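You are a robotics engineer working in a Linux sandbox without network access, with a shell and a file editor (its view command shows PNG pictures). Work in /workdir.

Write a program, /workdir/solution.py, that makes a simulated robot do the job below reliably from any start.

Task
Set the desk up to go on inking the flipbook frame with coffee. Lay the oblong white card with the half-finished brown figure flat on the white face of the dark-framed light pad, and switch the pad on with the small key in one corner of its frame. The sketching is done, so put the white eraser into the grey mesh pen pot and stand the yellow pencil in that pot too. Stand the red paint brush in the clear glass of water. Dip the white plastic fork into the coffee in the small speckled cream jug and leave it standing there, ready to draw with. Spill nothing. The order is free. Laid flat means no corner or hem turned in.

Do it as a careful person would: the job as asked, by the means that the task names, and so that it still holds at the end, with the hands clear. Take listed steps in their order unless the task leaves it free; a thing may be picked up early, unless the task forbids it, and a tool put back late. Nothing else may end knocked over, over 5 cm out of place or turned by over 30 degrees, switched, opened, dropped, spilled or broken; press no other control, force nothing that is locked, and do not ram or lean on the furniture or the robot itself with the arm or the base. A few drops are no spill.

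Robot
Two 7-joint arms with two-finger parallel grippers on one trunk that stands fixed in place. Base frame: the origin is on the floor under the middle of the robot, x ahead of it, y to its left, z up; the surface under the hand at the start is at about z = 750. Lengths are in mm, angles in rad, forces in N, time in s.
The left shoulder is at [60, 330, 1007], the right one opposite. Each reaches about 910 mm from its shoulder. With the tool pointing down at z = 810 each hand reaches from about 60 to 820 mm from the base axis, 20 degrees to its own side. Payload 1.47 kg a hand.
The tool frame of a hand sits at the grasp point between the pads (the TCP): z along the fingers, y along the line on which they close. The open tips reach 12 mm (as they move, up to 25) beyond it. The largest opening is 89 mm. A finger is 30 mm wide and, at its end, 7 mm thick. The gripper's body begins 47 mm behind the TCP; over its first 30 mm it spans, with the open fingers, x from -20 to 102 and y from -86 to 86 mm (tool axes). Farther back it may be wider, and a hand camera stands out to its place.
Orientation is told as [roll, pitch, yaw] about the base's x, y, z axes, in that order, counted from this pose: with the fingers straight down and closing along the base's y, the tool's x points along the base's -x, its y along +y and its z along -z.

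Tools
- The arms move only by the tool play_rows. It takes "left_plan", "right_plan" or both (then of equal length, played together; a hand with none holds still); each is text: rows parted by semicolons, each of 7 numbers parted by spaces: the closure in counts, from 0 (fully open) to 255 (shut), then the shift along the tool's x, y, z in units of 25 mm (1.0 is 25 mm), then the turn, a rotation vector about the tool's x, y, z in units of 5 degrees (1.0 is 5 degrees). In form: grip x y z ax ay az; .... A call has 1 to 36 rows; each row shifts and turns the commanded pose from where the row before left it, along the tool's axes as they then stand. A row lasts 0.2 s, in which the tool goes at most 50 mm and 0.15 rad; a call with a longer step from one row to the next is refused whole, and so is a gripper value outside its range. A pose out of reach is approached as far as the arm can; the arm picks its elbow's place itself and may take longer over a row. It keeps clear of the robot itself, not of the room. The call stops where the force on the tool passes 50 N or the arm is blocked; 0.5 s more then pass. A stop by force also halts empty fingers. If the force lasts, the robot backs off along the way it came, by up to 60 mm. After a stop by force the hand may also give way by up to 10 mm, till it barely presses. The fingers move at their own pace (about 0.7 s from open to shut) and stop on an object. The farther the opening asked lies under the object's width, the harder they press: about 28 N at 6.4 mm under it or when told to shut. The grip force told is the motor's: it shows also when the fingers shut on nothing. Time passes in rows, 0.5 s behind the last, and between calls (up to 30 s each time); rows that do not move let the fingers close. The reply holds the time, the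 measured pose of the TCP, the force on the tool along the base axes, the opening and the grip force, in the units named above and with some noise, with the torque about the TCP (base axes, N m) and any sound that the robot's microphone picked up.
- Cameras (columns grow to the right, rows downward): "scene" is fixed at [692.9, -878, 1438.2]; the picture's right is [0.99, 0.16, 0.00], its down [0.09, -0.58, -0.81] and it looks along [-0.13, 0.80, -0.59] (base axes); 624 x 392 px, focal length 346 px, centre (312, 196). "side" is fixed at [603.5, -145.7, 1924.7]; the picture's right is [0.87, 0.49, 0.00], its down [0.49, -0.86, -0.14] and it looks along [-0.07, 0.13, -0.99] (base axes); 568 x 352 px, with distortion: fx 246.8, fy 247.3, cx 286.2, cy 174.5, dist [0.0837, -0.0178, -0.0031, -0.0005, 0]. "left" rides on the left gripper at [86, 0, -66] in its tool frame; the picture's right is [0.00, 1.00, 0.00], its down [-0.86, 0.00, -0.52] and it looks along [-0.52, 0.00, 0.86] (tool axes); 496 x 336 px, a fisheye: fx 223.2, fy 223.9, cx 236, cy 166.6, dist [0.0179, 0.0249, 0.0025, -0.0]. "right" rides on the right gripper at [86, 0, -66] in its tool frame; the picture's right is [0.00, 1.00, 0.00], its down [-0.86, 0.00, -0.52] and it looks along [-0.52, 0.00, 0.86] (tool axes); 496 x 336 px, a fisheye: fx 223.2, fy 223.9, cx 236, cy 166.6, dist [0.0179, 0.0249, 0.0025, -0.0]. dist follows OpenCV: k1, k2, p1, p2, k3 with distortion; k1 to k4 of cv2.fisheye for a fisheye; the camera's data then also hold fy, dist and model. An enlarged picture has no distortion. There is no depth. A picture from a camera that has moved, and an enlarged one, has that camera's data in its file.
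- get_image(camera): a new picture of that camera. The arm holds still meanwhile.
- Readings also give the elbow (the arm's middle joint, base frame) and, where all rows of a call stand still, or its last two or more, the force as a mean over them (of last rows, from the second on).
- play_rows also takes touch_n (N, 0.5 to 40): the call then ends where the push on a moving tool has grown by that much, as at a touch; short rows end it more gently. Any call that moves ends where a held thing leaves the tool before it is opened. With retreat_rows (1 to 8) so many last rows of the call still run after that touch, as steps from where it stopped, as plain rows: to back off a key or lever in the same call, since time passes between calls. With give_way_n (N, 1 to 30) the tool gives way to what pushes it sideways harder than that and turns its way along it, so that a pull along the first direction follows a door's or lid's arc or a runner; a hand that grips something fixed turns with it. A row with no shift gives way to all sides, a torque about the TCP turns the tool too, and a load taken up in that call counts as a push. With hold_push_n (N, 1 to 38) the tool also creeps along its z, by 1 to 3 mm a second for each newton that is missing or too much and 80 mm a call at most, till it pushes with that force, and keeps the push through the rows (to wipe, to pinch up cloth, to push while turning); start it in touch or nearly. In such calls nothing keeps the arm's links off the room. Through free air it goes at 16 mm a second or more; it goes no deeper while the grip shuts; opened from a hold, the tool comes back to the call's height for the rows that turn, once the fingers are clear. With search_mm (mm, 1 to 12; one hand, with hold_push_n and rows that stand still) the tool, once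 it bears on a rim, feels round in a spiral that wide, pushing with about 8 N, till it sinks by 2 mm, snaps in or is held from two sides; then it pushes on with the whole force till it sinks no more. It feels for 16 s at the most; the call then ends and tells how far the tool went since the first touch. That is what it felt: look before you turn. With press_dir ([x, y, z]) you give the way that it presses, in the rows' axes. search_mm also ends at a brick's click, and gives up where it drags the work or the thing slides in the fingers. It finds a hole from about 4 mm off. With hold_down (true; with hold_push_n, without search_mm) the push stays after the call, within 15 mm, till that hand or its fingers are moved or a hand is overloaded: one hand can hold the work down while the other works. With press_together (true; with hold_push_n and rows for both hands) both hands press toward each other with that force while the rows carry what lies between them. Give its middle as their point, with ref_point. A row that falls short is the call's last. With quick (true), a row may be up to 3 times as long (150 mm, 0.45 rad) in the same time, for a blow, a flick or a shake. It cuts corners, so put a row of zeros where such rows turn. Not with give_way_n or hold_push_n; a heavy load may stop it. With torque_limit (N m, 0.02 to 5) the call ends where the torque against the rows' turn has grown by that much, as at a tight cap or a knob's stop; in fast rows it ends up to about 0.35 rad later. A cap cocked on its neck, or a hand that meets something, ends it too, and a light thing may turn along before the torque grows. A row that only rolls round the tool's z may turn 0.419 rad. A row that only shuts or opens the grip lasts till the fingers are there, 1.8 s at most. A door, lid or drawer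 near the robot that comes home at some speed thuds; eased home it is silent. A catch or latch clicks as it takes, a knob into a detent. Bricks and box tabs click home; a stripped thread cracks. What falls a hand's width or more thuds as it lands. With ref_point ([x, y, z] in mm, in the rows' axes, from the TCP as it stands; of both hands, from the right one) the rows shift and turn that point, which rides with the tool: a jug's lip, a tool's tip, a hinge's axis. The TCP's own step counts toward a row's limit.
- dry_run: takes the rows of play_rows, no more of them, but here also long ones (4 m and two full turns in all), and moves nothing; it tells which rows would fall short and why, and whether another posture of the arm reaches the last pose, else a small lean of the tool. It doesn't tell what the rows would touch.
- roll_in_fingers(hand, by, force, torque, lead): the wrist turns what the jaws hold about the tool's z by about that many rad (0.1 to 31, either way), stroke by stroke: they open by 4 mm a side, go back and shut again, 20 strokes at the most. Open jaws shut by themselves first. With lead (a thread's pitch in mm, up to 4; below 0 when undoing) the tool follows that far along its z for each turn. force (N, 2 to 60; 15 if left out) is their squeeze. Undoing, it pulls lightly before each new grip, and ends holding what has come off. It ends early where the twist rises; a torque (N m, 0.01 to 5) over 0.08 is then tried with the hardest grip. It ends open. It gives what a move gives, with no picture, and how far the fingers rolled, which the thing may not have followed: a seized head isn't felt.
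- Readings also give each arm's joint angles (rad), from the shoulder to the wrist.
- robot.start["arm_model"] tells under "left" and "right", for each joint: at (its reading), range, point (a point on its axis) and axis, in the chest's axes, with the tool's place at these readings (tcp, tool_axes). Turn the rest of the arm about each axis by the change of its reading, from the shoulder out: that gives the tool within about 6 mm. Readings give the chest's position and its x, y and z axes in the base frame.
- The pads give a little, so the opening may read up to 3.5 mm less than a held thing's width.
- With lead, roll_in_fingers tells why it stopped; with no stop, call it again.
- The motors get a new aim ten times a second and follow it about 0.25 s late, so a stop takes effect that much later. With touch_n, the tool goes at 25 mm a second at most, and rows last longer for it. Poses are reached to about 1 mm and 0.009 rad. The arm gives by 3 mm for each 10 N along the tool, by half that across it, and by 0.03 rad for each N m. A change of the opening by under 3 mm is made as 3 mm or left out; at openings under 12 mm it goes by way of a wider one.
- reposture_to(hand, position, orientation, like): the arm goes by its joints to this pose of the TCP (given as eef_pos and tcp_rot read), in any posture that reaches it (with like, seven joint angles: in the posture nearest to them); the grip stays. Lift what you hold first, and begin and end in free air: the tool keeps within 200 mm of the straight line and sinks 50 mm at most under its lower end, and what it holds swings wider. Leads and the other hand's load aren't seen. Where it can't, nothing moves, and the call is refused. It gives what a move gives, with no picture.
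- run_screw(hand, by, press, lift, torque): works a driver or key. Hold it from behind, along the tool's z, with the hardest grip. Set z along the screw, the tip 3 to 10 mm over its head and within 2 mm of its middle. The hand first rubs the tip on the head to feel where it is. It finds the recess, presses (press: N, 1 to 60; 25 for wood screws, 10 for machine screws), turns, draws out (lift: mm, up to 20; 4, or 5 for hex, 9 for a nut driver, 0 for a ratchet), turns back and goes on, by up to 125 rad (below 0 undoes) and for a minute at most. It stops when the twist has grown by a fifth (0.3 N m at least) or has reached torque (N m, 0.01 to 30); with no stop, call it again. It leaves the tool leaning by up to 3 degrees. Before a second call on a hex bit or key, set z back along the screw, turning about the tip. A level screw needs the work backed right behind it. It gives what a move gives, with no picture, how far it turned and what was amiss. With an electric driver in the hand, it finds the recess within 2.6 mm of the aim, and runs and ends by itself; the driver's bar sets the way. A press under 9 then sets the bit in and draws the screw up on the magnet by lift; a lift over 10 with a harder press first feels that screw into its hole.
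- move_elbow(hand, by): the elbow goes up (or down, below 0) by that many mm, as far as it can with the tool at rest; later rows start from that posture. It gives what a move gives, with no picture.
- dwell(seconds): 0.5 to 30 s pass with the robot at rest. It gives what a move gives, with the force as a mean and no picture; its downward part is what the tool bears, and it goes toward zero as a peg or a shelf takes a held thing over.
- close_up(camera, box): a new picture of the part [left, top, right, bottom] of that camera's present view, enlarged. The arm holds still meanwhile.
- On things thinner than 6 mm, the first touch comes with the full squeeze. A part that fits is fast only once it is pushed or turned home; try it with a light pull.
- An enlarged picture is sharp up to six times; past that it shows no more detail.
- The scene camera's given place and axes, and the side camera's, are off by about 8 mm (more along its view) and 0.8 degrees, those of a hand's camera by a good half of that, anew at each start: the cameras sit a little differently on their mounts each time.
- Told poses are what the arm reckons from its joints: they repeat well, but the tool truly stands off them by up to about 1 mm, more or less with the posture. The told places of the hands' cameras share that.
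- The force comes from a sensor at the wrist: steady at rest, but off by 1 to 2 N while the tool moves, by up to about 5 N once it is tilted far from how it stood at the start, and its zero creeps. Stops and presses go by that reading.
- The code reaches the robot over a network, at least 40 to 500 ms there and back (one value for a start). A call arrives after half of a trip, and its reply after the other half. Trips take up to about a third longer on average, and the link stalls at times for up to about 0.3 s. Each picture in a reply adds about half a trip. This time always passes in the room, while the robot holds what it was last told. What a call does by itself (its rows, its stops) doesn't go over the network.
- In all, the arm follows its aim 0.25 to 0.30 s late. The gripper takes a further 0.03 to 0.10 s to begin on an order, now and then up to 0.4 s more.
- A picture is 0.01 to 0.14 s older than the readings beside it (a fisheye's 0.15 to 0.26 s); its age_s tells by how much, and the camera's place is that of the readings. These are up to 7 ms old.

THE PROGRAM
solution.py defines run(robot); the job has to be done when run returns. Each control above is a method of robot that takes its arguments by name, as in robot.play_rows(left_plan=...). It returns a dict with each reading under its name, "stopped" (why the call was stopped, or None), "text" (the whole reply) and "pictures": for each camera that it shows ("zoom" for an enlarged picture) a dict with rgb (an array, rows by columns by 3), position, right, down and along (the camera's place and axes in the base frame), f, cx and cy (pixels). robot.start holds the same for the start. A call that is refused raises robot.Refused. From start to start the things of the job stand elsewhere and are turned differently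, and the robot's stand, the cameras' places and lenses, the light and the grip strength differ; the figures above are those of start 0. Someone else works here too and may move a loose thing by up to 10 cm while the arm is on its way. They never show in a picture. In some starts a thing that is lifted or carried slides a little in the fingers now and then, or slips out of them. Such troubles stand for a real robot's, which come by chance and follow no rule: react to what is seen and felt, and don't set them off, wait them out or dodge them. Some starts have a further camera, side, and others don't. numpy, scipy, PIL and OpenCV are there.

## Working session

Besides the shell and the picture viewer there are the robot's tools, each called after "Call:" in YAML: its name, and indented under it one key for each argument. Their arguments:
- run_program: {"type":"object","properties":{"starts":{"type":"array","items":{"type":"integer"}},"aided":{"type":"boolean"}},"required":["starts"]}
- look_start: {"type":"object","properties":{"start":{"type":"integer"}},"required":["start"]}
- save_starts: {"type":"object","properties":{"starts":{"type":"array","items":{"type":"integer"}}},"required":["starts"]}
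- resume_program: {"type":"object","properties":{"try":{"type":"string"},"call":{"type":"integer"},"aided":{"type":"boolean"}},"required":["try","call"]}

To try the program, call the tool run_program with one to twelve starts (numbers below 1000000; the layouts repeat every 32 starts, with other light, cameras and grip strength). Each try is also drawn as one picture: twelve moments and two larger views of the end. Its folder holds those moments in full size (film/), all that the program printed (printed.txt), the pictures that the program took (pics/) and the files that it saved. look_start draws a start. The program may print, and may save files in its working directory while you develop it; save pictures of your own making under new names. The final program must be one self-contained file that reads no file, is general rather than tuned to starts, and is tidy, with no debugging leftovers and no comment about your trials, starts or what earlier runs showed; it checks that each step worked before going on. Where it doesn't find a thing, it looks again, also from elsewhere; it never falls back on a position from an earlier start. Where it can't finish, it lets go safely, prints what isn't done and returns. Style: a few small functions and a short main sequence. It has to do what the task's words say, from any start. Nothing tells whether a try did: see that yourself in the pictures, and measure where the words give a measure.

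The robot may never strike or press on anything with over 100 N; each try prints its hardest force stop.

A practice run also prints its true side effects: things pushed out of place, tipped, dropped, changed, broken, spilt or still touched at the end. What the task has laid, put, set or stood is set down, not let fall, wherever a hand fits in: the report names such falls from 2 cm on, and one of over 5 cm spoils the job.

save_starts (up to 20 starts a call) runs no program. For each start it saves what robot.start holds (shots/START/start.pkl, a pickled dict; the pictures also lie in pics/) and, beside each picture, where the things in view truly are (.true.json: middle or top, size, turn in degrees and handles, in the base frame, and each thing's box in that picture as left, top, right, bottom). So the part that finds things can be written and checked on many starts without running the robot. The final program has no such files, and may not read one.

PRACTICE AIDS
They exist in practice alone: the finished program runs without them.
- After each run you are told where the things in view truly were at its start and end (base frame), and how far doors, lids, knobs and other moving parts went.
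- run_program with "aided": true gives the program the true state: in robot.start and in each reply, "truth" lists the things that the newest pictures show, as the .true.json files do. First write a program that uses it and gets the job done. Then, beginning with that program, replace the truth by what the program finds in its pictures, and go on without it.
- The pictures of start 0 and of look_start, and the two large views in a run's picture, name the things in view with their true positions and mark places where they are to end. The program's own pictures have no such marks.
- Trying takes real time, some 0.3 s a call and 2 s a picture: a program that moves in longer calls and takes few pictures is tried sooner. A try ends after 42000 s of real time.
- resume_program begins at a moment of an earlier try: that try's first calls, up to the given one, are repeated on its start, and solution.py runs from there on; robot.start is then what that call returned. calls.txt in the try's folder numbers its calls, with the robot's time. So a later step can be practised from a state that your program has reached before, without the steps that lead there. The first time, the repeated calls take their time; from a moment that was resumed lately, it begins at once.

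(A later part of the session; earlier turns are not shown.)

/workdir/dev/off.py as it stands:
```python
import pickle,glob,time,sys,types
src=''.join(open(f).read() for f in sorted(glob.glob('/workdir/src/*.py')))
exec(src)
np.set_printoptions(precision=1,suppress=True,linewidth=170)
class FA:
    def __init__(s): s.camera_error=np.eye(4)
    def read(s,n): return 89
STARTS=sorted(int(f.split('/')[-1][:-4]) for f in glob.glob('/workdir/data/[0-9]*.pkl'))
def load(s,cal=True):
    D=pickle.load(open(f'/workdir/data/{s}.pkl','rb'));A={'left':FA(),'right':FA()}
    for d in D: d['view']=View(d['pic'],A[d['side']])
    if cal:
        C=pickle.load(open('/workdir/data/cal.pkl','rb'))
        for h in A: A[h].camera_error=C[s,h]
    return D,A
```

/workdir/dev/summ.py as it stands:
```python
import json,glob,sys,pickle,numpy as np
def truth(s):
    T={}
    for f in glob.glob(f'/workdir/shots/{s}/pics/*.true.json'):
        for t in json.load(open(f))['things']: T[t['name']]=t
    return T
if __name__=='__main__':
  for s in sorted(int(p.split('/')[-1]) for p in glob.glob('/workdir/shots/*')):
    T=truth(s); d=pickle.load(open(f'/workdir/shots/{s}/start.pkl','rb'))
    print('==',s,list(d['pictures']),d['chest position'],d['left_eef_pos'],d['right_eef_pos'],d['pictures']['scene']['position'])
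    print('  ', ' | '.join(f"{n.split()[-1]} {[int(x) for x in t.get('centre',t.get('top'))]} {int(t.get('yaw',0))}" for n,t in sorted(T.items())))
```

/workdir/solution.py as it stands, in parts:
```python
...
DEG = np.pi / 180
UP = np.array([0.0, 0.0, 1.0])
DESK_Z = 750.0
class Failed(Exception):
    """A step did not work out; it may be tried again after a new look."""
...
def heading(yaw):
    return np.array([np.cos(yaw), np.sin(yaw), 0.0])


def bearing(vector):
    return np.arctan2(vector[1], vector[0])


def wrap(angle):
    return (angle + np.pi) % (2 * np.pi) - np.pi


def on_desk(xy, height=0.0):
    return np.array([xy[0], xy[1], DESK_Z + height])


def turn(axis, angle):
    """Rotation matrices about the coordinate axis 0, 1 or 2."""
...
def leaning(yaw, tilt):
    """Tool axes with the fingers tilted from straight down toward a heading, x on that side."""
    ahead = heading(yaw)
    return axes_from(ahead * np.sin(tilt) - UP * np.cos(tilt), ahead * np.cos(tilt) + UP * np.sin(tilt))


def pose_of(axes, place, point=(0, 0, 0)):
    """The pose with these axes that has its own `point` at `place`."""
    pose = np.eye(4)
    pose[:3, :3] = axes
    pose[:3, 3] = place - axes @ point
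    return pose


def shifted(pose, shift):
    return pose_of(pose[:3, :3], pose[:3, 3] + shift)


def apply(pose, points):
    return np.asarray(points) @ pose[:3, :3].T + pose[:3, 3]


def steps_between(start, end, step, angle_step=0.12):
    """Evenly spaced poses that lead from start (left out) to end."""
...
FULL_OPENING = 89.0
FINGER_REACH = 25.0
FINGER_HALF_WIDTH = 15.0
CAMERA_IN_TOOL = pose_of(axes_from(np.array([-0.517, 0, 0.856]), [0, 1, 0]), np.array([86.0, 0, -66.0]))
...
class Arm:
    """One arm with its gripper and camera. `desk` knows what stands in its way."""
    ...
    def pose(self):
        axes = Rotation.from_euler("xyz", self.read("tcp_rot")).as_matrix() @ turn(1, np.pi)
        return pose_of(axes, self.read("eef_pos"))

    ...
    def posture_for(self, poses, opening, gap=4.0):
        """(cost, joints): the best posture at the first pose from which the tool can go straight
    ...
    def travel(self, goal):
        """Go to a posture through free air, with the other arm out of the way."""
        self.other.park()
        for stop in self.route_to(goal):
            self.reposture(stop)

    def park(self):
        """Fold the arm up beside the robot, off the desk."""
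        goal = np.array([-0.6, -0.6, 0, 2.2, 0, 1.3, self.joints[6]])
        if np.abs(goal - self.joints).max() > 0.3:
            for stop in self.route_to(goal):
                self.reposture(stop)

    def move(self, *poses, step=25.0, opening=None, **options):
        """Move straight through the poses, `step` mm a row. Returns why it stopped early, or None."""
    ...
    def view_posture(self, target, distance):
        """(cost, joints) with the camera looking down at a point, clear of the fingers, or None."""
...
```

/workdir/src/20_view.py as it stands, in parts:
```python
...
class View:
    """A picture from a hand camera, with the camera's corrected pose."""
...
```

View /workdir/start0/pics/000_scene.png

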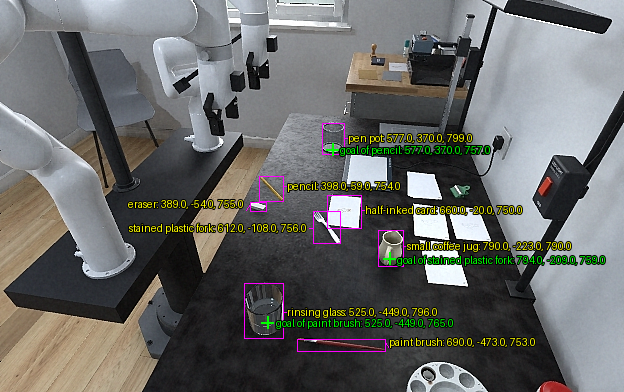

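```bash
cd /workdir; cat > dev/v1.py <<'E'
exec(open('/workdir/dev/off.py').read())
s=int(sys.argv[1])
D,A=load(s)
ims=[d['pic']['rgb'] for d in D if d['tag'] in('survey',)]
cv2.imwrite('/workdir/view/a.png',np.vstack([np.hstack(ims[:4]),np.hstack(ims[4:])])[...,::-1])
ims=[d['pic']['rgb'] for d in D if d['tag'] not in('survey','start')]
ims=[cv2.resize(i,(400,400),interpolation=cv2.INTER_AREA) for i in ims]
while len(ims)<10: ims.append(ims[0]*0)
cv2.imwrite('/workdir/view/b.png',np.vstack([np.hstack(ims[:5]),np.hstack(ims[5:])])[...,::-1])
E
python dev/v1.py 8
```

```text
(no output)
```

View /workdir/view/a.png

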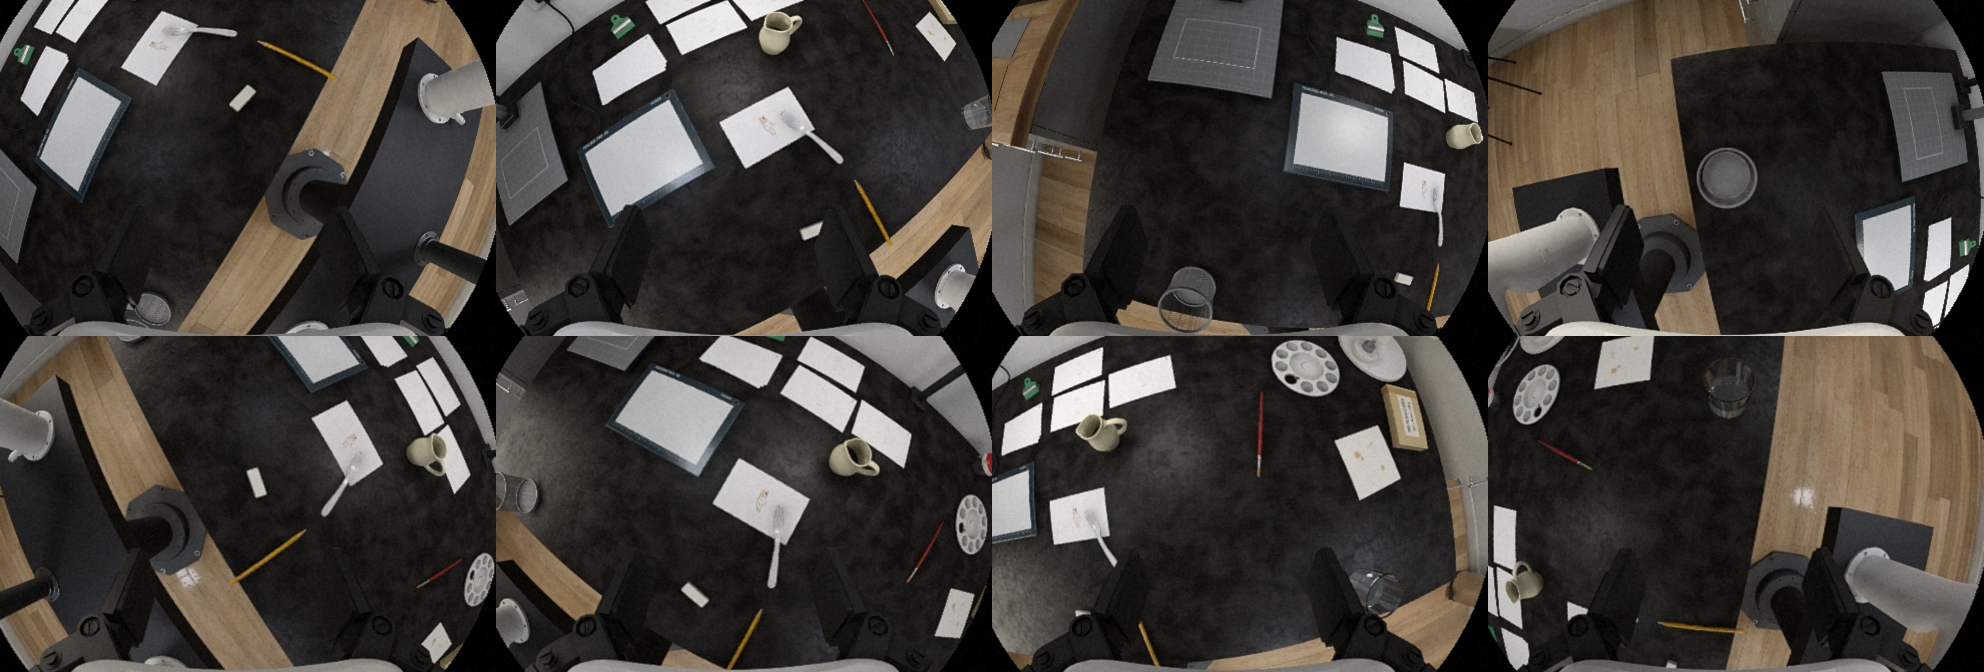

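View /workdir/view/b.png

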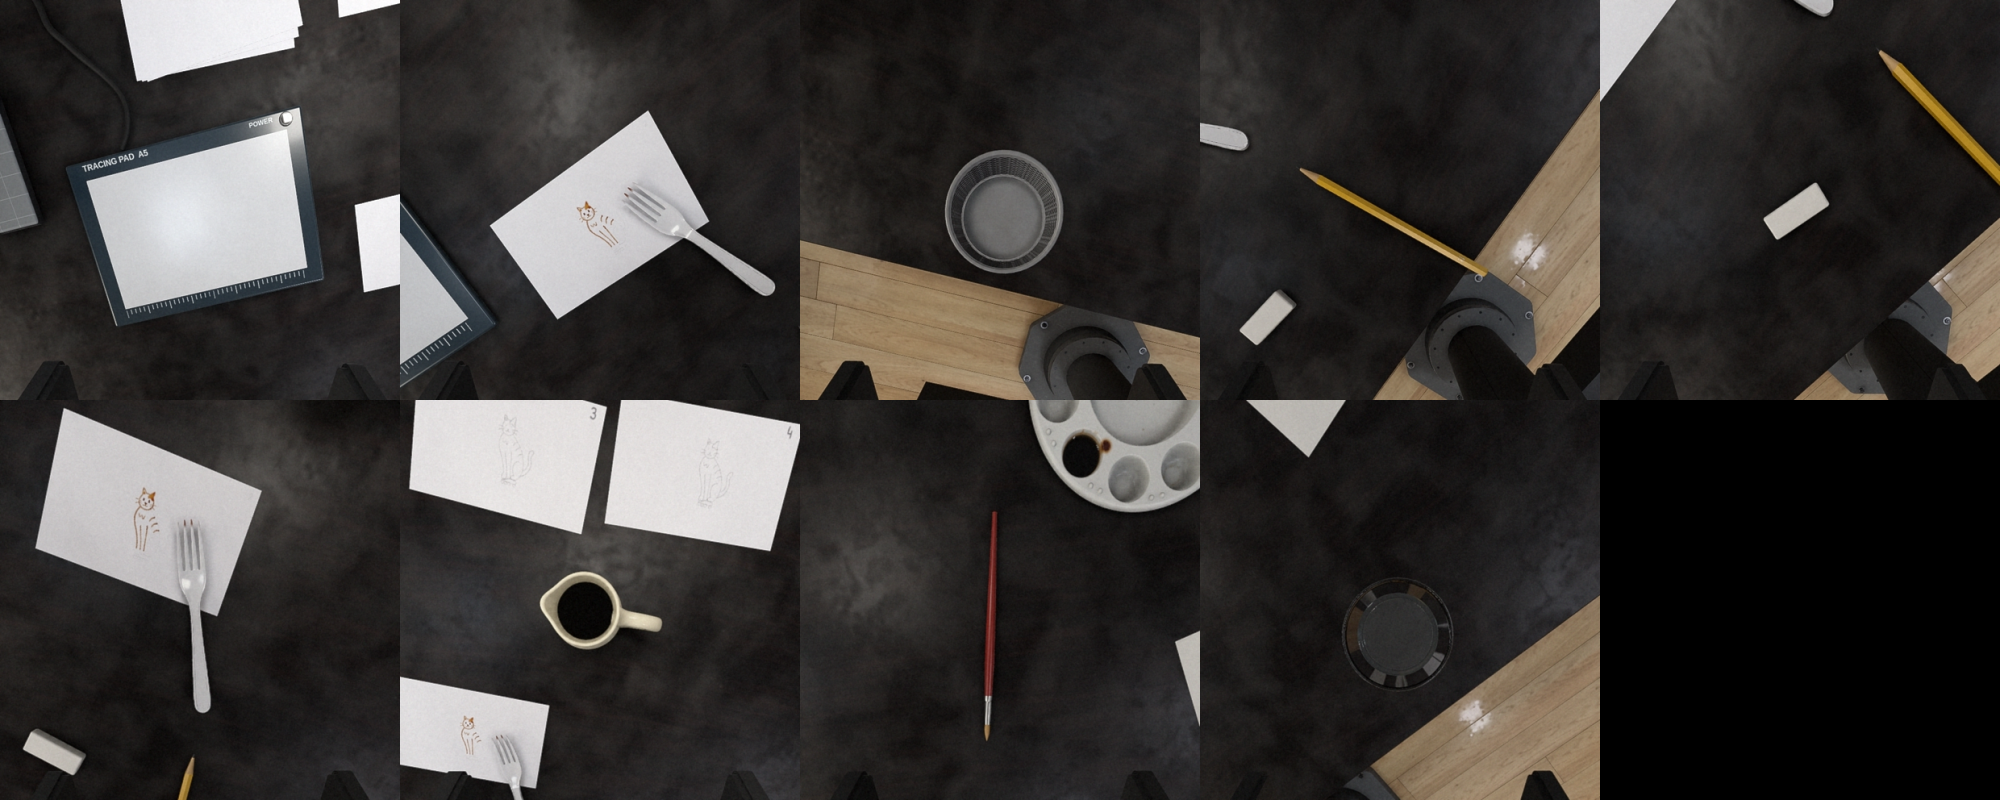

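```bash
cd /workdir; cat shots/0/pics/000_scene.true.json | head -c 2500; echo; cat runs/008_start14/solution.py | tail -60; cat runs/007_start4/calls.txt | cut -c1-200 | tail -30
```

```text
{"time_s": 0.0, "things": [{"name": "half-inked card", "centre": [660.0, -20.0, 750.0], "corners": [[708.0, -96.0, 750.0], [708.0, 56.0, 750.0], [612.0, 56.0, 750.0], [612.0, -96.0, 750.0]], "top_z": 750.0, "own_corners": [[612.0, 56.0, 750.0], [612.0, -96.0, 750.0], [708.0, -96.0, 750.0], [708.0, 56.0, 750.0]], "lies_open": 1.0, "box": [327, 195, 361, 228]}, {"name": "light pad face", "top": [725.0, 220.0, 759.0], "size": [200.0, 136.0], "yaw": -90.0}, {"name": "eraser", "centre": [389.0, -54.0, 755.0], "size": [50.0, 20.0, 11.0], "yaw": -15.0, "tilt": 0, "foot_top_z": [750.0, 761.0], "box": [250, 202, 266, 211]}, {"name": "pen pot", "centre": [577.0, 370.0, 799.0], "size": [80.0, 80.0, 98.0], "yaw": -101.0, "tilt": 0, "foot_top_z": [750.0, 848.0], "box": [322, 123, 344, 154]}, {"name": "pencil", "centre": [398.0, 59.0, 754.0], "size": [175.0, 8.0, 7.0], "yaw": -48.0, "tilt": 0, "foot_top_z": [750.0, 757.0], "box": [259, 176, 283, 201]}, {"name": "paint brush", "centre": [690.0, -473.0, 753.0], "size": [185.0, 7.0, 7.0], "yaw": 3.0, "tilt": 1, "foot_top_z": [748.0, 759.0], "box": [297, 339, 385, 351]}, {"name": "rinsing glass", "centre": [525.0, -449.0, 796.0], "size": [80.0, 78.0, 92.0], "yaw": 51.0, "tilt": 0, "foot_top_z": [750.0, 842.0], "box": [244, 283, 283, 338]}, {"name": "stained plastic fork", "centre": [612.0, -108.0, 756.0], "size": [152.0, 22.0, 12.0], "yaw": -54.0, "tilt": 0, "foot_top_z": [750.0, 762.0], "box": [313, 211, 340, 243]}, {"name": "small coffee jug", "centre": [790.0, -223.0, 790.0], "size": [92.0, 60.0, 80.0], "yaw": -104.0, "tilt": 0, "foot_top_z": [750.0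, 830.0], "handles": [[780.0, -265.0, 801.0]], "box": [378, 230, 403, 266]}]}
    a=np.asarray(a,float);R=np.zeros(a.shape+(3,3));j,k=(i+1)%3,(i+2)%3
    R[...,i,i]=1;R[...,j,j]=R[...,k,k]=np.cos(a);R[...,k,j]=np.sin(a);R[...,j,k]=-np.sin(a);return R
def wrap(a): return (a+np.pi)%(2*np.pi)-np.pi
def fk(h,q):
    q=(np.asarray(q)*SIGN[h]).T
    R3=rot(2,q[0])@rot(1,q[1])@rot(2,q[2]);R4=R3@rot(1,q[3]);R6=R4@rot(2,q[4])@rot(1,q[5])
    E=SHOULDER[h]+R3@UP;W=E+R4@FORE
    return E,W,W+R6@HAND,R6@rot(2,q[6]+np.pi)
def ik(h,p,R,n=181):
    q7=np.linspace(-3.0,3.0,n);R6=R@rot(2,-q7-np.pi);v=p-R6@HAND-SHOULDER[h]
    a,b=np.linalg.norm(UP),np.linalg.norm(FORE);out=[]
    with np.errstate(invalid='ignore'):
        q4=0.39984+np.arccos(((v*v).sum(1)-a*a-b*b)/(2*a*b));v4=rot(1,-q4)@UP+FORE;v6=np.einsum('nji,nj->ni',R6,v)
        for s in (1,-1):
            q6=s*np.arccos(v4[:,2]/np.hypot(v6[:,0],v6[:,2]))-np.arctan2(v6[:,0],v6[:,2])
            u=np.einsum('nij,nj->ni',rot(1,q6),v6);q5=np.pi-np.arctan2(u[:,1],u[:,0])
            R3=R6@rot(1,-q6)@rot(2,-q5)@rot(1,-q4)
            for t in (1,-1):
                out.append(np.stack([np.arctan2(t*R3[:,1,2],t*R3[:,0,2]),t*np.arccos(R3[:,2,2]),np.arctan2(t*R3[:,2,1],-t*R3[:,2,0]),q4,wrap(q5),wrap(q6),q7],1))
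    q=np.concatenate(out)*SIGN[h]
    return q[((q>LIM[:,0])&(q<LIM[:,1])).all(1)]
def goto(b,h,p,R):
    q=ik(h,np.array(p,float),R);q0=np.array(b.last[h+'_joint angles'])
    E=fk(h,q)[0];m=np.minimum(q-LIM[:,0],LIM[:,1]-q).min(1)
    c=0.1*((q-q0)**2@[1,1,1,1,.5,.5,.1])-E[:,2]/100+3*np.maximum(0,0.4-m)
    q=q[c.argmin()]
    o=b.call('reposture_to',hand=h,position=list(map(float,p)),orientation=R2rpy(R).tolist(),like=q.tolist())
    print('goto',h,np.round(p),q.round(2),'->',o[h+'_joint angles'],o[h+'_eef_pos'],o['stopped'],o['clock'])
def zoom(b,cam,P,half):
    if cam in('left','right'):
        p,R=b.pose(cam);c=dict(b.r.start['pictures'].get(cam) or b.call('get_image',camera=cam)['pictures'][cam]);c.update(position=p+R@[86,0,-66],right=R[:,1],down=R@[-.856,0,-.517],along=R@[-.517,0,.856])
    else: c=b.r.start['pictures'].get(cam) or b.call('get_image',camera=cam)['pictures'][cam]
    b.r.start['pictures'][cam]=c
    u,v=project(c,np.array(P,float))[0]
    H,W=c['rgb'].shape[:2]
    u=np.clip(u,half,W-half);v=np.clip(v,half,H-half)
    return b.call('close_up',camera=cam,box=[int(u-half),int(v-half),int(u+half),int(v+half)])['pictures']['zoom']
def frame(z,x):
    z=np.array(z,float);z/=np.linalg.norm(z);x=np.array(x,float);x-=z*(x@z);x/=np.linalg.norm(x);return np.stack([x,np.cross(z,x),z],1)
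def card(b):
    print('CARD',[t['own_corners'] for t in b.last['truth'] if t['name']=='half-inked card'])
def run(robot):
    b=Bot(robot)
    goto(b,'right',[250,-520,1150],rpy2R([0,0,0.3]))
    b.move('left',[365,150,1000],None,grip=192)
    print(b.call('play_rows',left_plan='192 0 0 0 0 0 0')['left_eef_pos'],b.call('play_rows',left_plan='192 0 0 0 0 0 0')['left_eef_pos'])
    for y,az,e,s in ((60,0,40,1),(60,0,40,-1),(100,-15,40,1),(-30,25,40,1),(60,0,50,1),(560,0,38,1)):
        e=np.radians(e);a=np.radians(az);u=np.array([np.cos(a),np.sin(a),0]);Z=np.array([0,0,1.]);z=u*np.cos(e)-Z*np.sin(e);n=u*np.sin(e)+Z*np.cos(e)
        R=frame(z,s*np.cross(Z,u));w=22
        P=np.array([160,y,743.])+n*w/2-z*25
        print('CASE',y,az,e,s,P)
        try:
            goto(b,'left',P+[60,0,150],R)
            b.move('left',P+[0,0,30],R,step=20)
            rows=b.rows('left',P+[0,0,-12],R,step=2)
            print(b.call('dry_run',left_plan=';'.join(rows))['text'][:400])
            o=b.move('left',P+[0,0,-6],R,step=2,touch_n=3);print([l for l in o['text'].split('\n') if 'short' in l or 'stop' in l])
            b.move('left',P+[0,0,30],R,step=20)
            b.move('left',P+[60,0,150],R,step=20)
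        except robot.Refused as ex: print('REF',ex)
26 52.5 s play_rows
27 52.9 s close_up
28 55.7 s play_rows
29 57.2 s play_rows
30 61.8 s play_rows
31 63.0 s play_rows
32 67.2 s play_rows
33 69.2 s play_rows
34 72.5 s play_rows
35 73.8 s play_rows
36 77.8 s play_rows
37 78.9 s play_rows
38 82.2 s play_rows
39 83.2 s play_rows
40 85.7 s play_rows
41 87.2 s play_rows
42 93.1 s reposture_to
43 94.4 s play_rows
44 98.7 s play_rows
45 100.1 s play_rows
46 104.4 s play_rows
47 105.7 s play_rows
48 110.4 s play_rows
49 111.5 s play_rows
50 115.5 s play_rows
51 117.1 s play_rows
52 123.8 s reposture_to
53 124.2 s close_up
54 130.6 s reposture_to
55 131.0 s close_up
```

```bash
cd /workdir; sed -n '/^def run/,$p' runs/007_start4/solution.py; cat runs/008_start14/printed.txt | cut -c1-260 | head -30; ls runs/007_start4/pics | head -50
```

```text
def run(robot):
    b=Bot(robot);b.grip['left']=80
    robot.start.setdefault('pictures',{})
    e=np.radians(36);z=np.array([np.cos(e),0,-np.sin(e)]);n=np.array([np.sin(e),0,np.cos(e)])
    R=frame(z,[0,1,0]);w=22
    b.move('left',[396,-20,900],None,grip=192)
    E=np.array([350,-20,750.]);P=E+n*w/2-z*(25-13)
    goto(b,'left',P+[-30,0,100],R)
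    b.move('left',P+[-22,0,0],R,step=20)
    b.move('left',P,R,step=10)
    zoom(b,'right',[380,-20,790],70);card(b)
    Q=P+[0,0,8]
    b.move('left',Q,R,grip=255,step=3);b.move('left',Q,R,grip=255)
    zoom(b,'right',[380,-20,790],70);card(b)
    b.move('left',Q+[15,0,100],R,step=10)
    zoom(b,'right',[380,-20,830],70);card(b)
    far=np.array([775+48,220,759.])
    b.move('left',far-108*z+[0,0,70],R,step=25)
    b.move('left',far-108*z+[0,0,3],R,step=10)
    zoom(b,'scene',[750,220,790],25);card(b)
    P=far+[-82,0,10]-25*z
    b.move('left',P,R,step=6)
    zoom(b,'scene',[750,220,790],25);card(b)
    b.move('left',P+n*7,R,grip=215,step=3)
    zoom(b,'scene',[750,220,790],25);card(b)
    b.move('left',P+n*7+[-35,0,-3],R,step=5)
    zoom(b,'scene',[750,220,790],25);card(b)
    b.move('left',[620,30,850],R)
    for g in (255,192):
      for e in (32,27,20):
        e=np.radians(e);R=frame([np.cos(e),0,-np.sin(e)],[0,1,0])
        b.move('left',[560,30,805],R,grip=g)
        o=b.move('left',[560,30,755],R,step=2,touch_n=3);print('TOUCH y',g,np.degrees(e),o['left_eef_pos'],o['left_tcp_rot'])
    b.move('left',[620,30,900],R)
    for e in (35,27,22,17):
        e=np.radians(e);R=frame([np.cos(e),0,-np.sin(e)],[0,0,1])
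        if e>0.6: goto(b,'left',[600,30,880],R)
        b.move('left',[560,30,805],R)
        o=b.move('left',[560,30,755],R,step=2,touch_n=3);print('TOUCH x',np.degrees(e),o['left_eef_pos'],o['left_tcp_rot'])
    b.move('left',[600,30,900],R)
    goto(b,'left',[450,0,850],rpy2R([0,0,0.02]))
    zoom(b,'right',[450,0,940],110)
    goto(b,'left',[450,0,850],rpy2R([0,0,-1.57]))
    zoom(b,'right',[450,0,940],110)
goto right [ 250 -520 1150] [-0.29 -0.69 -0.28  2.07 -0.18  1.74  2.3 ] -> [-0.269, -0.696, -0.295, 2.073, -0.19, 1.742, 2.314] [249.6, -520.5, 1149.7] None 6.2
move left [ 365  150 1000] -> [365.0, 149.8, 999.9] [0.002, 0.002, 0.0] None F [0.0, 0.2, 0.3] w 22.1 q [1.08, -0.466, -0.466, 2.34, -0.216, 1.232, -2.41] t 7.5 []
[364.9, 150.1, 999.8] [365.0, 150.0, 999.9]
CASE 60 0 0.6981317007977318 1 [147.91955263  60.         767.49617912]
goto left [208.  60. 917.] [ 1.74 -0.49 -0.11  2.82 -1.03  1.19 -2.47] -> [1.695, -0.489, -0.063, 2.815, -1.014, 1.176, -2.48] [207.9, 59.6, 917.6] None 11.1
move left [147.9  60.  797.5] -> [147.1, 59.2, 797.2] [0.868, -0.005, -1.568] None F [0.5, 0.4, 1.0] w 22.1 q [1.735, -0.01, 0.068, 2.782, -1.08, 1.0, -1.995] t 13.2 []
every row is in reach
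move left [147.9  60.  761.5] -> [147.6, 60.4, 774.3] [0.868, -0.005, -1.568] None F [0.4, 0.2, 1.6] w 22.1 q [1.724, 0.086, 0.066, 2.766, -1.141, 0.967, -1.909] t 17.7 []
[]
move left [147.9  60.  797.5] -> [147.7, 60.7, 797.5] [0.872, 0.003, -1.569] None F [0.5, 0.2, 0.8] w 22.1 q [1.724, -0.01, 0.082, 2.784, -1.075, 1.007, -2.004] t 18.8 []
move left [207.9  60.  917.5] -> [208.0, 59.5, 918.6] [0.878, -0.004, -1.571] None F [0.6, 0.4, 1.1] w 22.1 q [1.682, -0.492, -0.049, 2.817, -1.014, 1.173, -2.473] t 20.9 []
CASE 60 0 0.6981317007977318 -1 [147.91955263  60.         767.49617912]
goto left [208.  60. 917.] [ 1.7  -0.49 -0.07  2.82 -1.02  1.18  0.67] -> [1.616, -0.494, 0.009, 2.82, -0.988, 1.143, 0.646] [207.8, 60.1, 917.5] None 25.3
move left [147.9  60.  797.5] -> [148.1, 60.3, 797.3] [-0.877, -0.001, 1.569] None F [0.5, 0.1, 1.3] w 22.1 q [1.676, -0.01, 0.131, 2.784, -1.084, 1.007, 1.143] t 27.4 []
every row is in reach
move left [147.9  60.  761.5] -> [148.6, 60.0, 774.3] [-0.874, -0.002, 1.569] None F [0.5, -0.2, 1.1] w 22.1 q [1.665, 0.093, 0.126, 2.763, -1.15, 0.977, 1.232] t 31.9 []
[]
move left [147.9  60.  797.5] -> [148.0, 61.0, 797.9] [-0.874, 0.0, 1.567] None F [0.8, 0.3, 1.2] w 22.1 q [1.665, -0.016, 0.141, 2.787, -1.08, 1.005, 1.141] t 33.0 []
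move left [207.9  60.  917.5] -> [209.2, 60.3, 917.5] [-0.871, 0.0, 1.574] None F [1.1, 0.1, 1.4] w 22.1 q [1.627, -0.494, -0.005, 2.819, -0.995, 1.148, 0.648] t 35.1 []
CASE 100 -15 0.6981317007977318 1 [148.33118389 103.12664985 767.49617912]
goto left [208. 103. 917.] [ 1.7  -0.16  0.26  2.86  2.04 -0.96  1.03] -> [1.639, -0.159, 0.323, 2.859, 2.047, -0.956, 1.025] [208.3, 103.4, 916.9] None 39.6
move left [148.3 103.1 797.5] -> [148.4, 103.0, 797.9] [0.875, 0.002, -1.831] None F [0.3, 0.3, 1.2] w 22.1 q [1.85, 0.482, 0.403, 2.841, 1.82, -1.002, 1.813] t 41.7 []
every row is in reach
move left [148.3 103.1 761.5] -> [147.8, 102.3, 774.6] [0.873, 0.002, -1.831] None F [-0.2, -0.2, 1.4] w 22.1 q [1.876, 0.593, 0.368, 2.826, 1.738, -1.005, 1.927] t 46.4 []
[]
move left [148.3 103.1 797.5] -> [148.4, 104.0, 797.5] [0.874, -0.007, -1.841] None F [0.0, 0.4, 1.4] w 22.1 q [1.855, 0.485, 0.407, 2.857, 1.803, -1.004, 1.843] t 47.5 []
move left [208.3 103.1 917.5] -> [208.8, 103.2, 917.2] [0.869, 0.0, -1.833] None F [-0.3, 0.2, 1.2] w 22.1 q [1.616, -0.164, 0.342, 2.859, 2.049, -0.949, 1.019] t 49.6 []
CASE -30 25 0.6981317007977318 1 [149.05139648 -35.10541767 767.49617912]
goto left [209. -35. 917.] [ 1.51  0.09  0.09  2.22 -0.78  1.39 -2.3 ] -> [1.332, 0.091, 0.276, 2.225, -0.791, 1.4, -2.288] [209.1, -34.9, 917.8] None 54.3
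move left [149.1 -35.1 797.5] -> [148.6, -34.9, 796.8] [0.876, 0.004, -1.134] None F [1.0, 0.5, 0.9] w 22.1 q [1.405, 0.4, 0.328, 2.21, -0.838, 1.316, -1.979] t 56.4 []
015_right.json
015_right.png
016_zoom.json
016_zoom.png
020_zoom.json
020_zoom.png
022_zoom.json
022_zoom.png
027_scene.json
027_scene.png
028_zoom.json
028_zoom.png
030_zoom.json
030_zoom.png
033_zoom.json
033_zoom.png
035_zoom.json
035_zoom.png
073_zoom.json
073_zoom.png
076_zoom.json
076_zoom.png
```

```bash
cd /workdir; cat > src/15_things.py <<'E'
# ---------------------------------------------------------------- the things of the job

@dataclass(frozen=True)
class Thing:
    """A thing's own frame lies on the desk under its middle, with x toward its tip."""
    name: str
    length: float
    width: float
    height: float
    grip_at: float = 0.0  # from the rear end
    grip_width: float = 0.0
    either_end: bool = False
    mouth: float = 0.0  # a vessel's inner radius
    floor: float = 0.0


ERASER = Thing("eraser", 50, 20, 11, grip_at=10, grip_width=20, either_end=True)
PENCIL = Thing("pencil", 175, 7.5, 7, grip_at=34, grip_width=7.5, either_end=True)
BRUSH = Thing("brush", 185, 7, 7, grip_at=50, grip_width=6.5)
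FORK = Thing("fork", 152, 22, 12, grip_at=28, grip_width=11)
POT = Thing("pen pot", 80, 80, 98, mouth=37, floor=4)
GLASS = Thing("glass", 79, 79, 92, mouth=36, floor=12)
JUG = Thing("jug", 120, 60, 80, mouth=22, floor=6)
CARD = Thing("card", 152, 96, 0.4, either_end=True)
PAD = Thing("light pad", 240, 170, 9)
VESSELS = (POT, GLASS, JUG)
HOME = {ERASER: POT, PENCIL: POT, BRUSH: GLASS, FORK: JUG}
KEY_ON_PAD = np.array([103.0, 78.0, 10.0])


E
cat > src/50_desk.py <<'E'
# ---------------------------------------------------------------- the desk as the robot knows it

SURVEY = [(400, 60, -60), (600, 40, -30), (600, 380, 10), (400, 430, 80)]  # x, y and heading of the left camera


class Desk:
    """The robot, and where it last saw each thing."""

    def __init__(self, robot):
        self.robot, self.readings = robot, dict(robot.start)
        self.arms = [Arm(self, "left"), Arm(self, "right")]
        self.places, self.stowed, self.edge = {}, set(), None

    def call(self, name, **arguments):
        try:
            reply = getattr(self.robot, name)(**arguments)
        except self.robot.Refused as refusal:
            raise Failed(str(refusal)) from refusal
        self.readings.update(reply)
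        return reply

    def posts(self):
        """Upright cylinders (x, y, radius, top) that the arms keep out of."""
        posts = []
        for thing, vessel in HOME.items():
            if vessel in self.places:
                x, y = self.places[vessel][:2, 3]
                posts.append((x, y, vessel.length / 2 + 2, DESK_Z + vessel.height))
                if thing in self.stowed:
                    posts.append((x, y, 0.4 * thing.length, DESK_Z + vessel.floor + thing.length))
        if PAD in self.places:
            x, y = self.places[PAD][:2, 3]
            posts += [(x + 225, y + 280, 110, 1500), (x + 230, y - 980, 135, 1160)]  # copy stand and fan
        return posts

    def look(self, arm, box=None):
        """A picture from a hand's camera once it is at rest, enlarged if a box is given."""
        self.call("dwell", seconds=0.5)
        if box:
            return View(self.call("close_up", camera=arm.side, box=box)["pictures"]["zoom"], arm)
        return View(self.call("get_image", camera=arm.side)["pictures"][arm.side], arm)

    def look_at(self, target, distance=260):
        """A close view of a point, from whichever arm gets there more easily."""
        options = [(found, arm) for arm in self.arms if (found := arm.view_posture(target, distance))]
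        if not options:
            raise Failed("no camera can be brought there")
        (_, joints), arm = min(options, key=lambda option: option[0][0])
        arm.travel(joints)
        return self.look(arm, [124, 0, 348, 224])

    def survey(self):
        pass

    def locate(self, thing):
        view = self.look_at(on_desk(self.places[thing][:, 3], thing.height), 330 if thing is PAD else 250)
        found = find(thing, [view], self.places[thing])
        self.places[thing] = found
        return found


E
cat > src/60_tools.py <<'E'
# ---------------------------------------------------------------- putting the tools away

def flat_pose(place, yaw):
    return pose_of(turn(2, yaw), on_desk(place))


def grasp_on(thing, tilt):
    """The tool's pose in a thing's frame: leaning toward its tip, the fingers' lowest edge on the desk."""
    lowest = (-FINGER_HALF_WIDTH if tilt >= 0 else FINGER_HALF_WIDTH, 0, FINGER_REACH)
    return pose_of(leaning(0, tilt), np.array([thing.grip_at - thing.length / 2, 0, 0]), lowest)


def upright(thing, tip, yaw, lean):
    """A thing's pose on its tip, leaning away from a heading."""
    return pose_of(turn(2, yaw) @ turn(1, np.pi / 2 - lean), tip, (thing.length / 2, 0, thing.height / 2))


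def stow_poses(thing, centre, yaw, tilt):
    """The thing's poses over its vessel, down in it, and leaning on the rim."""
    vessel = HOME[thing]
    if thing is ERASER:
        hand = pose_of(leaning(yaw, 0), on_desk(centre, vessel.height))
        over, down = (shifted(hand, rise * UP) @ np.linalg.inv(grasp_on(thing, tilt)) for rise in (85, -27))
        return over, down, down
    lean = np.arctan2(vessel.mouth - 4, vessel.height - vessel.floor)
    return (upright(thing, on_desk(centre, vessel.height + 25), yaw, 0.3 * lean),
            upright(thing, on_desk(centre, vessel.floor), yaw, 0.3 * lean),
            upright(thing, on_desk(centre, vessel.floor), yaw, lean))


def plan_pick(arm, thing, place, grasp):
    tool = place @ grasp
    return arm.posture_for([shifted(tool, 60 * UP), tool], thing.grip_width + 22, gap=0)


def plan_stow(desk, arm, thing, tilt):
    """(cost, joints, heading) of the best way to hold a thing over its vessel, or None."""
    options = []
    for yaw in np.arange(12) * 30 * DEG:
        way = [pose @ grasp_on(thing, tilt) for pose in stow_poses(thing, desk.places[HOME[thing]][:, 3], yaw, tilt)]
        way = way[:1] + ([shifted(way[1], 55 * UP)] if thing is ERASER else way[1:] + [shifted(way[2], -50 * way[2][:3, 2])])
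        if found := arm.posture_for(way, thing.grip_width + 18):
            options.append((*found, yaw))
    return min(options, key=lambda option: option[0], default=None)


def ends_of(thing, place):
    return [place, place @ pose_of(turn(2, np.pi), np.zeros(3))] if thing.either_end else [place]


def plan_tool(desk, thing):
    """(arm, place, tilt) of the best grasp from which the thing can go straight into its vessel, or None."""
    options = []
    for arm, tilt in product(desk.arms, np.array([60, 45] if thing is ERASER else [55, 40, 25]) * DEG):
        picks = [(found[0], place) for place in ends_of(thing, desk.places[thing])
                 if (found := plan_pick(arm, thing, place, grasp_on(thing, tilt)))]
        if picks and (stow := plan_stow(desk, arm, thing, tilt)):
            options += [(cost + stow[0] - 3 * tilt, arm, place, tilt) for cost, place in picks]
    return min(options, key=lambda option: option[0])[1:] if options else None


def check_held(arm, thing):
    if not 0.4 * thing.grip_width - 1 < arm.read("grip_width") < thing.grip_width + 4:
        raise Failed(f"the {thing.name} is not in the fingers")


def pick_up(desk, arm, thing, place, grasp):
    """Look once more from just above, feel for the desk, close on the thing and lift it."""
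    arm.travel(plan_pick(arm, thing, place, grasp)[1])
    seen = find(thing, [desk.look(arm)], place)
    if seen is None or np.abs(apply(seen, grasp[:3, 3]) - apply(place, grasp[:3, 3])).max() > 15:
        raise Failed(f"the {thing.name} is no longer where it lay")
    tool = seen @ grasp
    arm.move(shifted(tool, 25 * UP), opening=thing.grip_width + 22, step=8)
    arm.move(shifted(tool, 4 * UP), step=5, touch_n=4)
    arm.move(shifted(tool, -4 * UP), step=1, touch_n=3)
    note('touch', arm.pose[2, 3] - tool[2, 3], arm.read('wrist_force'))
    arm.move(shifted(arm.aim, 0.6 * UP))
    note('eased', arm.pose[2, 3] - tool[2, 3], arm.read('wrist_force'))
    arm.move(opening=0)
    note('shut', arm.read('grip_width'), arm.read('gripper_force'), arm.read('wrist_force'))
    arm.move(shifted(arm.aim, 60 * UP), step=10)
    along = np.linspace(-0.5, 0.5, 7)[:, None] * [thing.length, 0, 0]
    arm.load = np.column_stack([apply(np.linalg.inv(grasp), along), np.full(7, 12)])
    inhand(desk, arm, thing, grasp)
    check_held(arm, thing)


def stow(desk, thing):
    vessel = HOME[thing]
    desk.locate(vessel)
    desk.locate(thing)
    plan = plan_tool(desk, thing)
    if plan is None:
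        raise Failed("no plan")
    arm, place, tilt = plan
    grasp = grasp_on(thing, tilt)
    note('PLAN', thing.name, arm.side, tilt / DEG)
    pick_up(desk, arm, thing, place, grasp)
    _, joints, yaw = plan_stow(desk, arm, thing, tilt)
    arm.travel(joints)
    check_held(arm, thing)
    desk.places[vessel] = find(vessel, [desk.look(arm)], desk.places[vessel])
    inhand(desk, arm, thing, grasp)
    over, down, leant = (pose @ grasp for pose in stow_poses(thing, desk.places[vessel][:, 3], yaw, tilt))
    arm.move(over)
    touched = arm.move(shifted(down, 16 * UP), step=4, touch_n=3) or arm.move(shifted(down, -6 * UP), step=1, touch_n=2)
    rise = arm.pose[2, 3] - down[2, 3]
    note('bottom', touched, rise, arm.read('wrist_force'))
    if thing is ERASER:
        arm.move(shifted(arm.aim, 2 * UP))
        inhand(desk, arm, thing, grasp)
        arm.move(opening=thing.grip_width + 3)
        arm.move(over, step=10)
    else:
        touched = arm.move(*steps_between(arm.aim, shifted(leant, (rise + 1) * UP), 3), touch_n=2)
        note('leant', touched, arm.read('wrist_force'))
        inhand(desk, arm, thing, grasp)
        arm.move(opening=thing.grip_width + 18)
        arm.move(shifted(arm.aim, -50 * arm.aim[:3, 2]), step=10)
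    arm.load = np.zeros((0, 4))
    desk.stowed.add(thing)
    arm.move(opening=FULL_OPENING)
    desk.look_at(on_desk(desk.places[vessel][:, 3], vessel.height), 280)
    note('END', TRUTH[NAMES[thing.name]])


E
cat > src/90_main.py <<'E'
def run(robot):
    desk = Desk(robot)
    desk.survey()
    for thing in (ERASER, PENCIL, FORK, BRUSH):
        for attempt in range(3):
            try:
                stow(desk, thing)
                break
            except Failed as failure:
                note('FAILED', thing.name, failure)
                for arm in desk.arms:
                    if arm.opening < 80:
                        arm.move(opening=30); arm.move(shifted(arm.aim, 50 * UP)); arm.move(opening=89)
                    arm.load = np.zeros((0, 4))
                if 'no plan' in str(failure): break
    for arm in desk.arms:
        arm.park()
E
cat > dev/log.py <<'E'


# ======== development logging
import pickle, traceback, time
np.set_printoptions(precision=1, suppress=True, linewidth=200)
NAMES = {'eraser': 'eraser', 'pencil': 'pencil', 'brush': 'paint brush', 'fork': 'stained plastic fork', 'pen pot': 'pen pot',
         'glass': 'rinsing glass', 'jug': 'small coffee jug', 'card': 'half-inked card', 'light pad': 'light pad face'}
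TRUTH = {}; LOG = []; CLOCK = [0]; FRESH = set()
def note(*a): print(f'[{CLOCK[0]:.0f}s #{len(LOG)}]', *[round(float(x), 1) if isinstance(x, (float, np.floating)) else x for x in a], flush=True)
def true_pose(thing, T=None):
    t = (T or TRUTH)[NAMES[thing.name]]; c = np.array(t.get('centre', t.get('top'))); yaw = t.get('yaw', 0) * DEG
    if thing is CARD:
        k = np.array(t['own_corners']); c = k.mean(0); yaw = bearing(k[1] - k[0] + k[2] - k[3])
    if thing in (BRUSH, FORK): yaw += np.pi
    if thing is JUG: c = c - 15 * heading(yaw)
    return pose_of(turn(2, yaw), on_desk(c))
_call, _look, _init, _run = Desk.call, Desk.look, Desk.__init__, run
def call(self, name, **k):
    try: r = _call(self, name, **k)
    except Failed as e: note('REFUSED', name, str(e)[:200]); raise
    CLOCK[0] = r.get('clock', CLOCK[0])
    if r.get('pictures'):
        FRESH.clear()
        for t in r.get('truth', []): TRUTH[t['name']] = t; FRESH.add(t['name'])
    for l in r['text'].split('\n'):
        if 'heard' in l or 'short' in l: note(name, l[:200])
    if r.get('stopped') and 'touch' not in r['stopped']: note(name, 'STOPPED', r['stopped'])
    return r
def look(self, arm, box=None):
    v = _look(self, arm, box)
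    fr = [(f.f_code.co_name, getattr(f.f_locals.get('thing'), 'name', None)) for f, _ in traceback.walk_stack(__import__('sys')._getframe(1))][:5]
    LOG.append(dict(tag=fr, side=arm.side, pic=v.picture, truth=dict(TRUTH), fresh=set(FRESH), pose=arm.pose, opening=v.opening,
                    stowed=[t.name for t in self.stowed], places={t.name: p for t, p in self.places.items()}, cal=arm.camera_error))
    return v
def init(self, robot):
    _init(self, robot)
    for t in robot.start.get('truth', []): TRUTH[t['name']] = t
Desk.call, Desk.look, Desk.__init__ = call, look, init
def run(robot):
    t0 = time.time()
    try: _run(robot)
    finally:
        note('cpu', time.process_time(), 'wall', time.time() - t0)
        pickle.dump(LOG, open('data.pkl', 'wb'))
E
cat > dev/aid.py <<'E'
def find(thing, views, near):
    p = true_pose(thing)
    if thing.either_end and near is not None and p[:3, 0] @ near[:3, 0] < 0: p = p @ pose_of(turn(2, np.pi), np.zeros(3))
    if near is not None and np.abs(p - near).max() > 2: note('MOVED', thing.name, near[:2, 3], p[:2, 3], wrap(bearing(p[:, 0]) - bearing(near[:, 0])) / DEG)
    return p
def survey(self):
    for arm in self.arms:
        sg = 1 if arm.side == 'left' else -1
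        if all(n in TRUTH for n in NAMES.values()): break
        for x, y, yaw in SURVEY:
            cam = pose_of(leaning(sg * yaw * DEG, 5 * DEG) @ turn(2, np.pi / 2), np.array([x, sg * y, 1150.]))
            arm.travel(arm.posture_for([cam @ np.linalg.inv(CAMERA_IN_TOOL)], 89)[1]); self.look(arm)
    for t in (ERASER, PENCIL, BRUSH, FORK, POT, GLASS, JUG, CARD, PAD): self.places[t] = true_pose(t)
    self.edge = self.places[PAD][0, 3] - 395
Desk.survey = survey
def inhand(desk, arm, thing, grasp):
    desk.look(arm); t = TRUTH[NAMES[thing.name]]; want = arm.pose @ np.linalg.inv(grasp)
    note('inhand', thing.name, NAMES[thing.name] in FRESH, 'w', arm.read('grip_width'), apply(np.linalg.inv(want), t['centre']) - [0, 0, thing.height / 2], 'tilt', t['tilt'], 'want', np.arccos(want[2, 2]) / DEG, t['foot_top_z'])
E
cat > dev/build.sh <<'E'
#!/bin/bash
# build.sh aid|log|final
cd /workdir
case $1 in
 aid) cat src/*.py dev/log.py dev/aid.py > solution.py;;
 log) cat src/*.py dev/log.py > solution.py;;
 final) cat src/*.py > solution.py;;
esac
python -c "import solution" && wc -l solution.py; rm -rf __pycache__
E
chmod +x dev/build.sh; dev/build.sh aid
cat > dev/t_plan.py <<'E'
exec(open('/workdir/solution.py').read())
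import sys; sys.path.insert(0,'/workdir/dev')
from summ import truth
class R: pass
for s in range(20):
    r=R(); r.start=pickle.load(open(f'/workdir/shots/{s}/start.pkl','rb')); TRUTH.clear(); TRUTH.update(truth(s))
    d=Desk(r); d.survey(); o=[]; t0=time.time()
    for th in (ERASER,PENCIL,FORK,BRUSH):
        p=plan_tool(d,th); o.append(f'{th.name}: '+(f'{p[0].side} {p[2]/DEG:.0f}' if p else 'NONE')); d.stowed.add(th)
    print(s,' | '.join(o),round(time.time()-t0,1))
E
python dev/t_plan.py
```

```text
747 solution.py
0 eraser: left 60 | pencil: left 40 | fork: right 40 | brush: NONE 0.6
1 eraser: left 60 | pencil: left 55 | fork: right 55 | brush: NONE 0.9
2 eraser: left 60 | pencil: left 55 | fork: NONE | brush: right 55 1.0
3 eraser: left 60 | pencil: left 55 | fork: right 40 | brush: NONE 0.6
4 eraser: left 60 | pencil: left 55 | fork: left 40 | brush: right 55 1.0
5 eraser: left 60 | pencil: right 55 | fork: right 55 | brush: NONE 1.0
6 eraser: left 60 | pencil: left 55 | fork: right 25 | brush: NONE 0.7
7 eraser: left 60 | pencil: left 55 | fork: right 40 | brush: right 55 1.1
8 eraser: left 60 | pencil: left 55 | fork: right 55 | brush: NONE 0.8
9 eraser: left 60 | pencil: left 55 | fork: right 55 | brush: NONE 0.7
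10 eraser: left 60 | pencil: right 55 | fork: left 25 | brush: right 25 1.0
11 eraser: left 60 | pencil: left 55 | fork: right 40 | brush: right 40 0.6
12 eraser: left 60 | pencil: right 55 | fork: right 55 | brush: NONE 1.2
13 eraser: left 60 | pencil: left 55 | fork: NONE | brush: NONE 0.7
14 eraser: left 60 | pencil: left 55 | fork: right 55 | brush: right 55 1.6
15 eraser: left 60 | pencil: left 55 | fork: right 55 | brush: NONE 1.1
16 eraser: left 60 | pencil: left 55 | fork: right 55 | brush: right 55 1.2
17 eraser: left 60 | pencil: left 55 | fork: right 55 | brush: right 55 1.1
18 eraser: left 60 | pencil: left 55 | fork: NONE | brush: NONE 0.7
19 eraser: left 60 | pencil: left 55 | fork: right 55 | brush: right 40 1.0
```

```bash
cd /workdir; sed -i 's/else \[55, 40, 25\])/else [55, 40, 25, 10, -5, -20])/' src/60_tools.py; dev/build.sh aid; python dev/t_plan.py
```

```text
747 solution.py
0 eraser: left 60 | pencil: left 40 | fork: right 40 | brush: NONE 1.1
1 eraser: left 60 | pencil: left 55 | fork: right 55 | brush: NONE 1.5
2 eraser: left 60 | pencil: left 55 | fork: NONE | brush: right 55 1.6
3 eraser: left 60 | pencil: left 55 | fork: right 40 | brush: NONE 1.0
4 eraser: left 60 | pencil: left 55 | fork: left 40 | brush: right 55 1.6
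5 eraser: left 60 | pencil: right 55 | fork: right 55 | brush: NONE 1.4
6 eraser: left 60 | pencil: left 55 | fork: right 25 | brush: NONE 1.0
7 eraser: left 60 | pencil: left 55 | fork: right 40 | brush: right 55 1.7
8 eraser: left 60 | pencil: left 55 | fork: right 55 | brush: NONE 1.3
9 eraser: left 60 | pencil: left 55 | fork: right 55 | brush: NONE 1.1
10 eraser: left 60 | pencil: right 55 | fork: left 25 | brush: right 10 1.6
11 eraser: left 60 | pencil: left 55 | fork: right 40 | brush: right 40 1.0
12 eraser: left 60 | pencil: right 55 | fork: right 55 | brush: right 10 2.0
13 eraser: left 60 | pencil: left 55 | fork: NONE | brush: right 10 1.2
14 eraser: left 60 | pencil: left 55 | fork: right 55 | brush: right 55 2.2
15 eraser: left 60 | pencil: left 55 | fork: right 55 | brush: NONE 1.6
16 eraser: left 60 | pencil: left 55 | fork: right 55 | brush: right 55 1.7
17 eraser: left 60 | pencil: left 55 | fork: right 55 | brush: right 55 1.6
18 eraser: left 60 | pencil: left 55 | fork: right 10 | brush: NONE 1.0
19 eraser: left 60 | pencil: left 55 | fork: right 55 | brush: right 40 1.5
```

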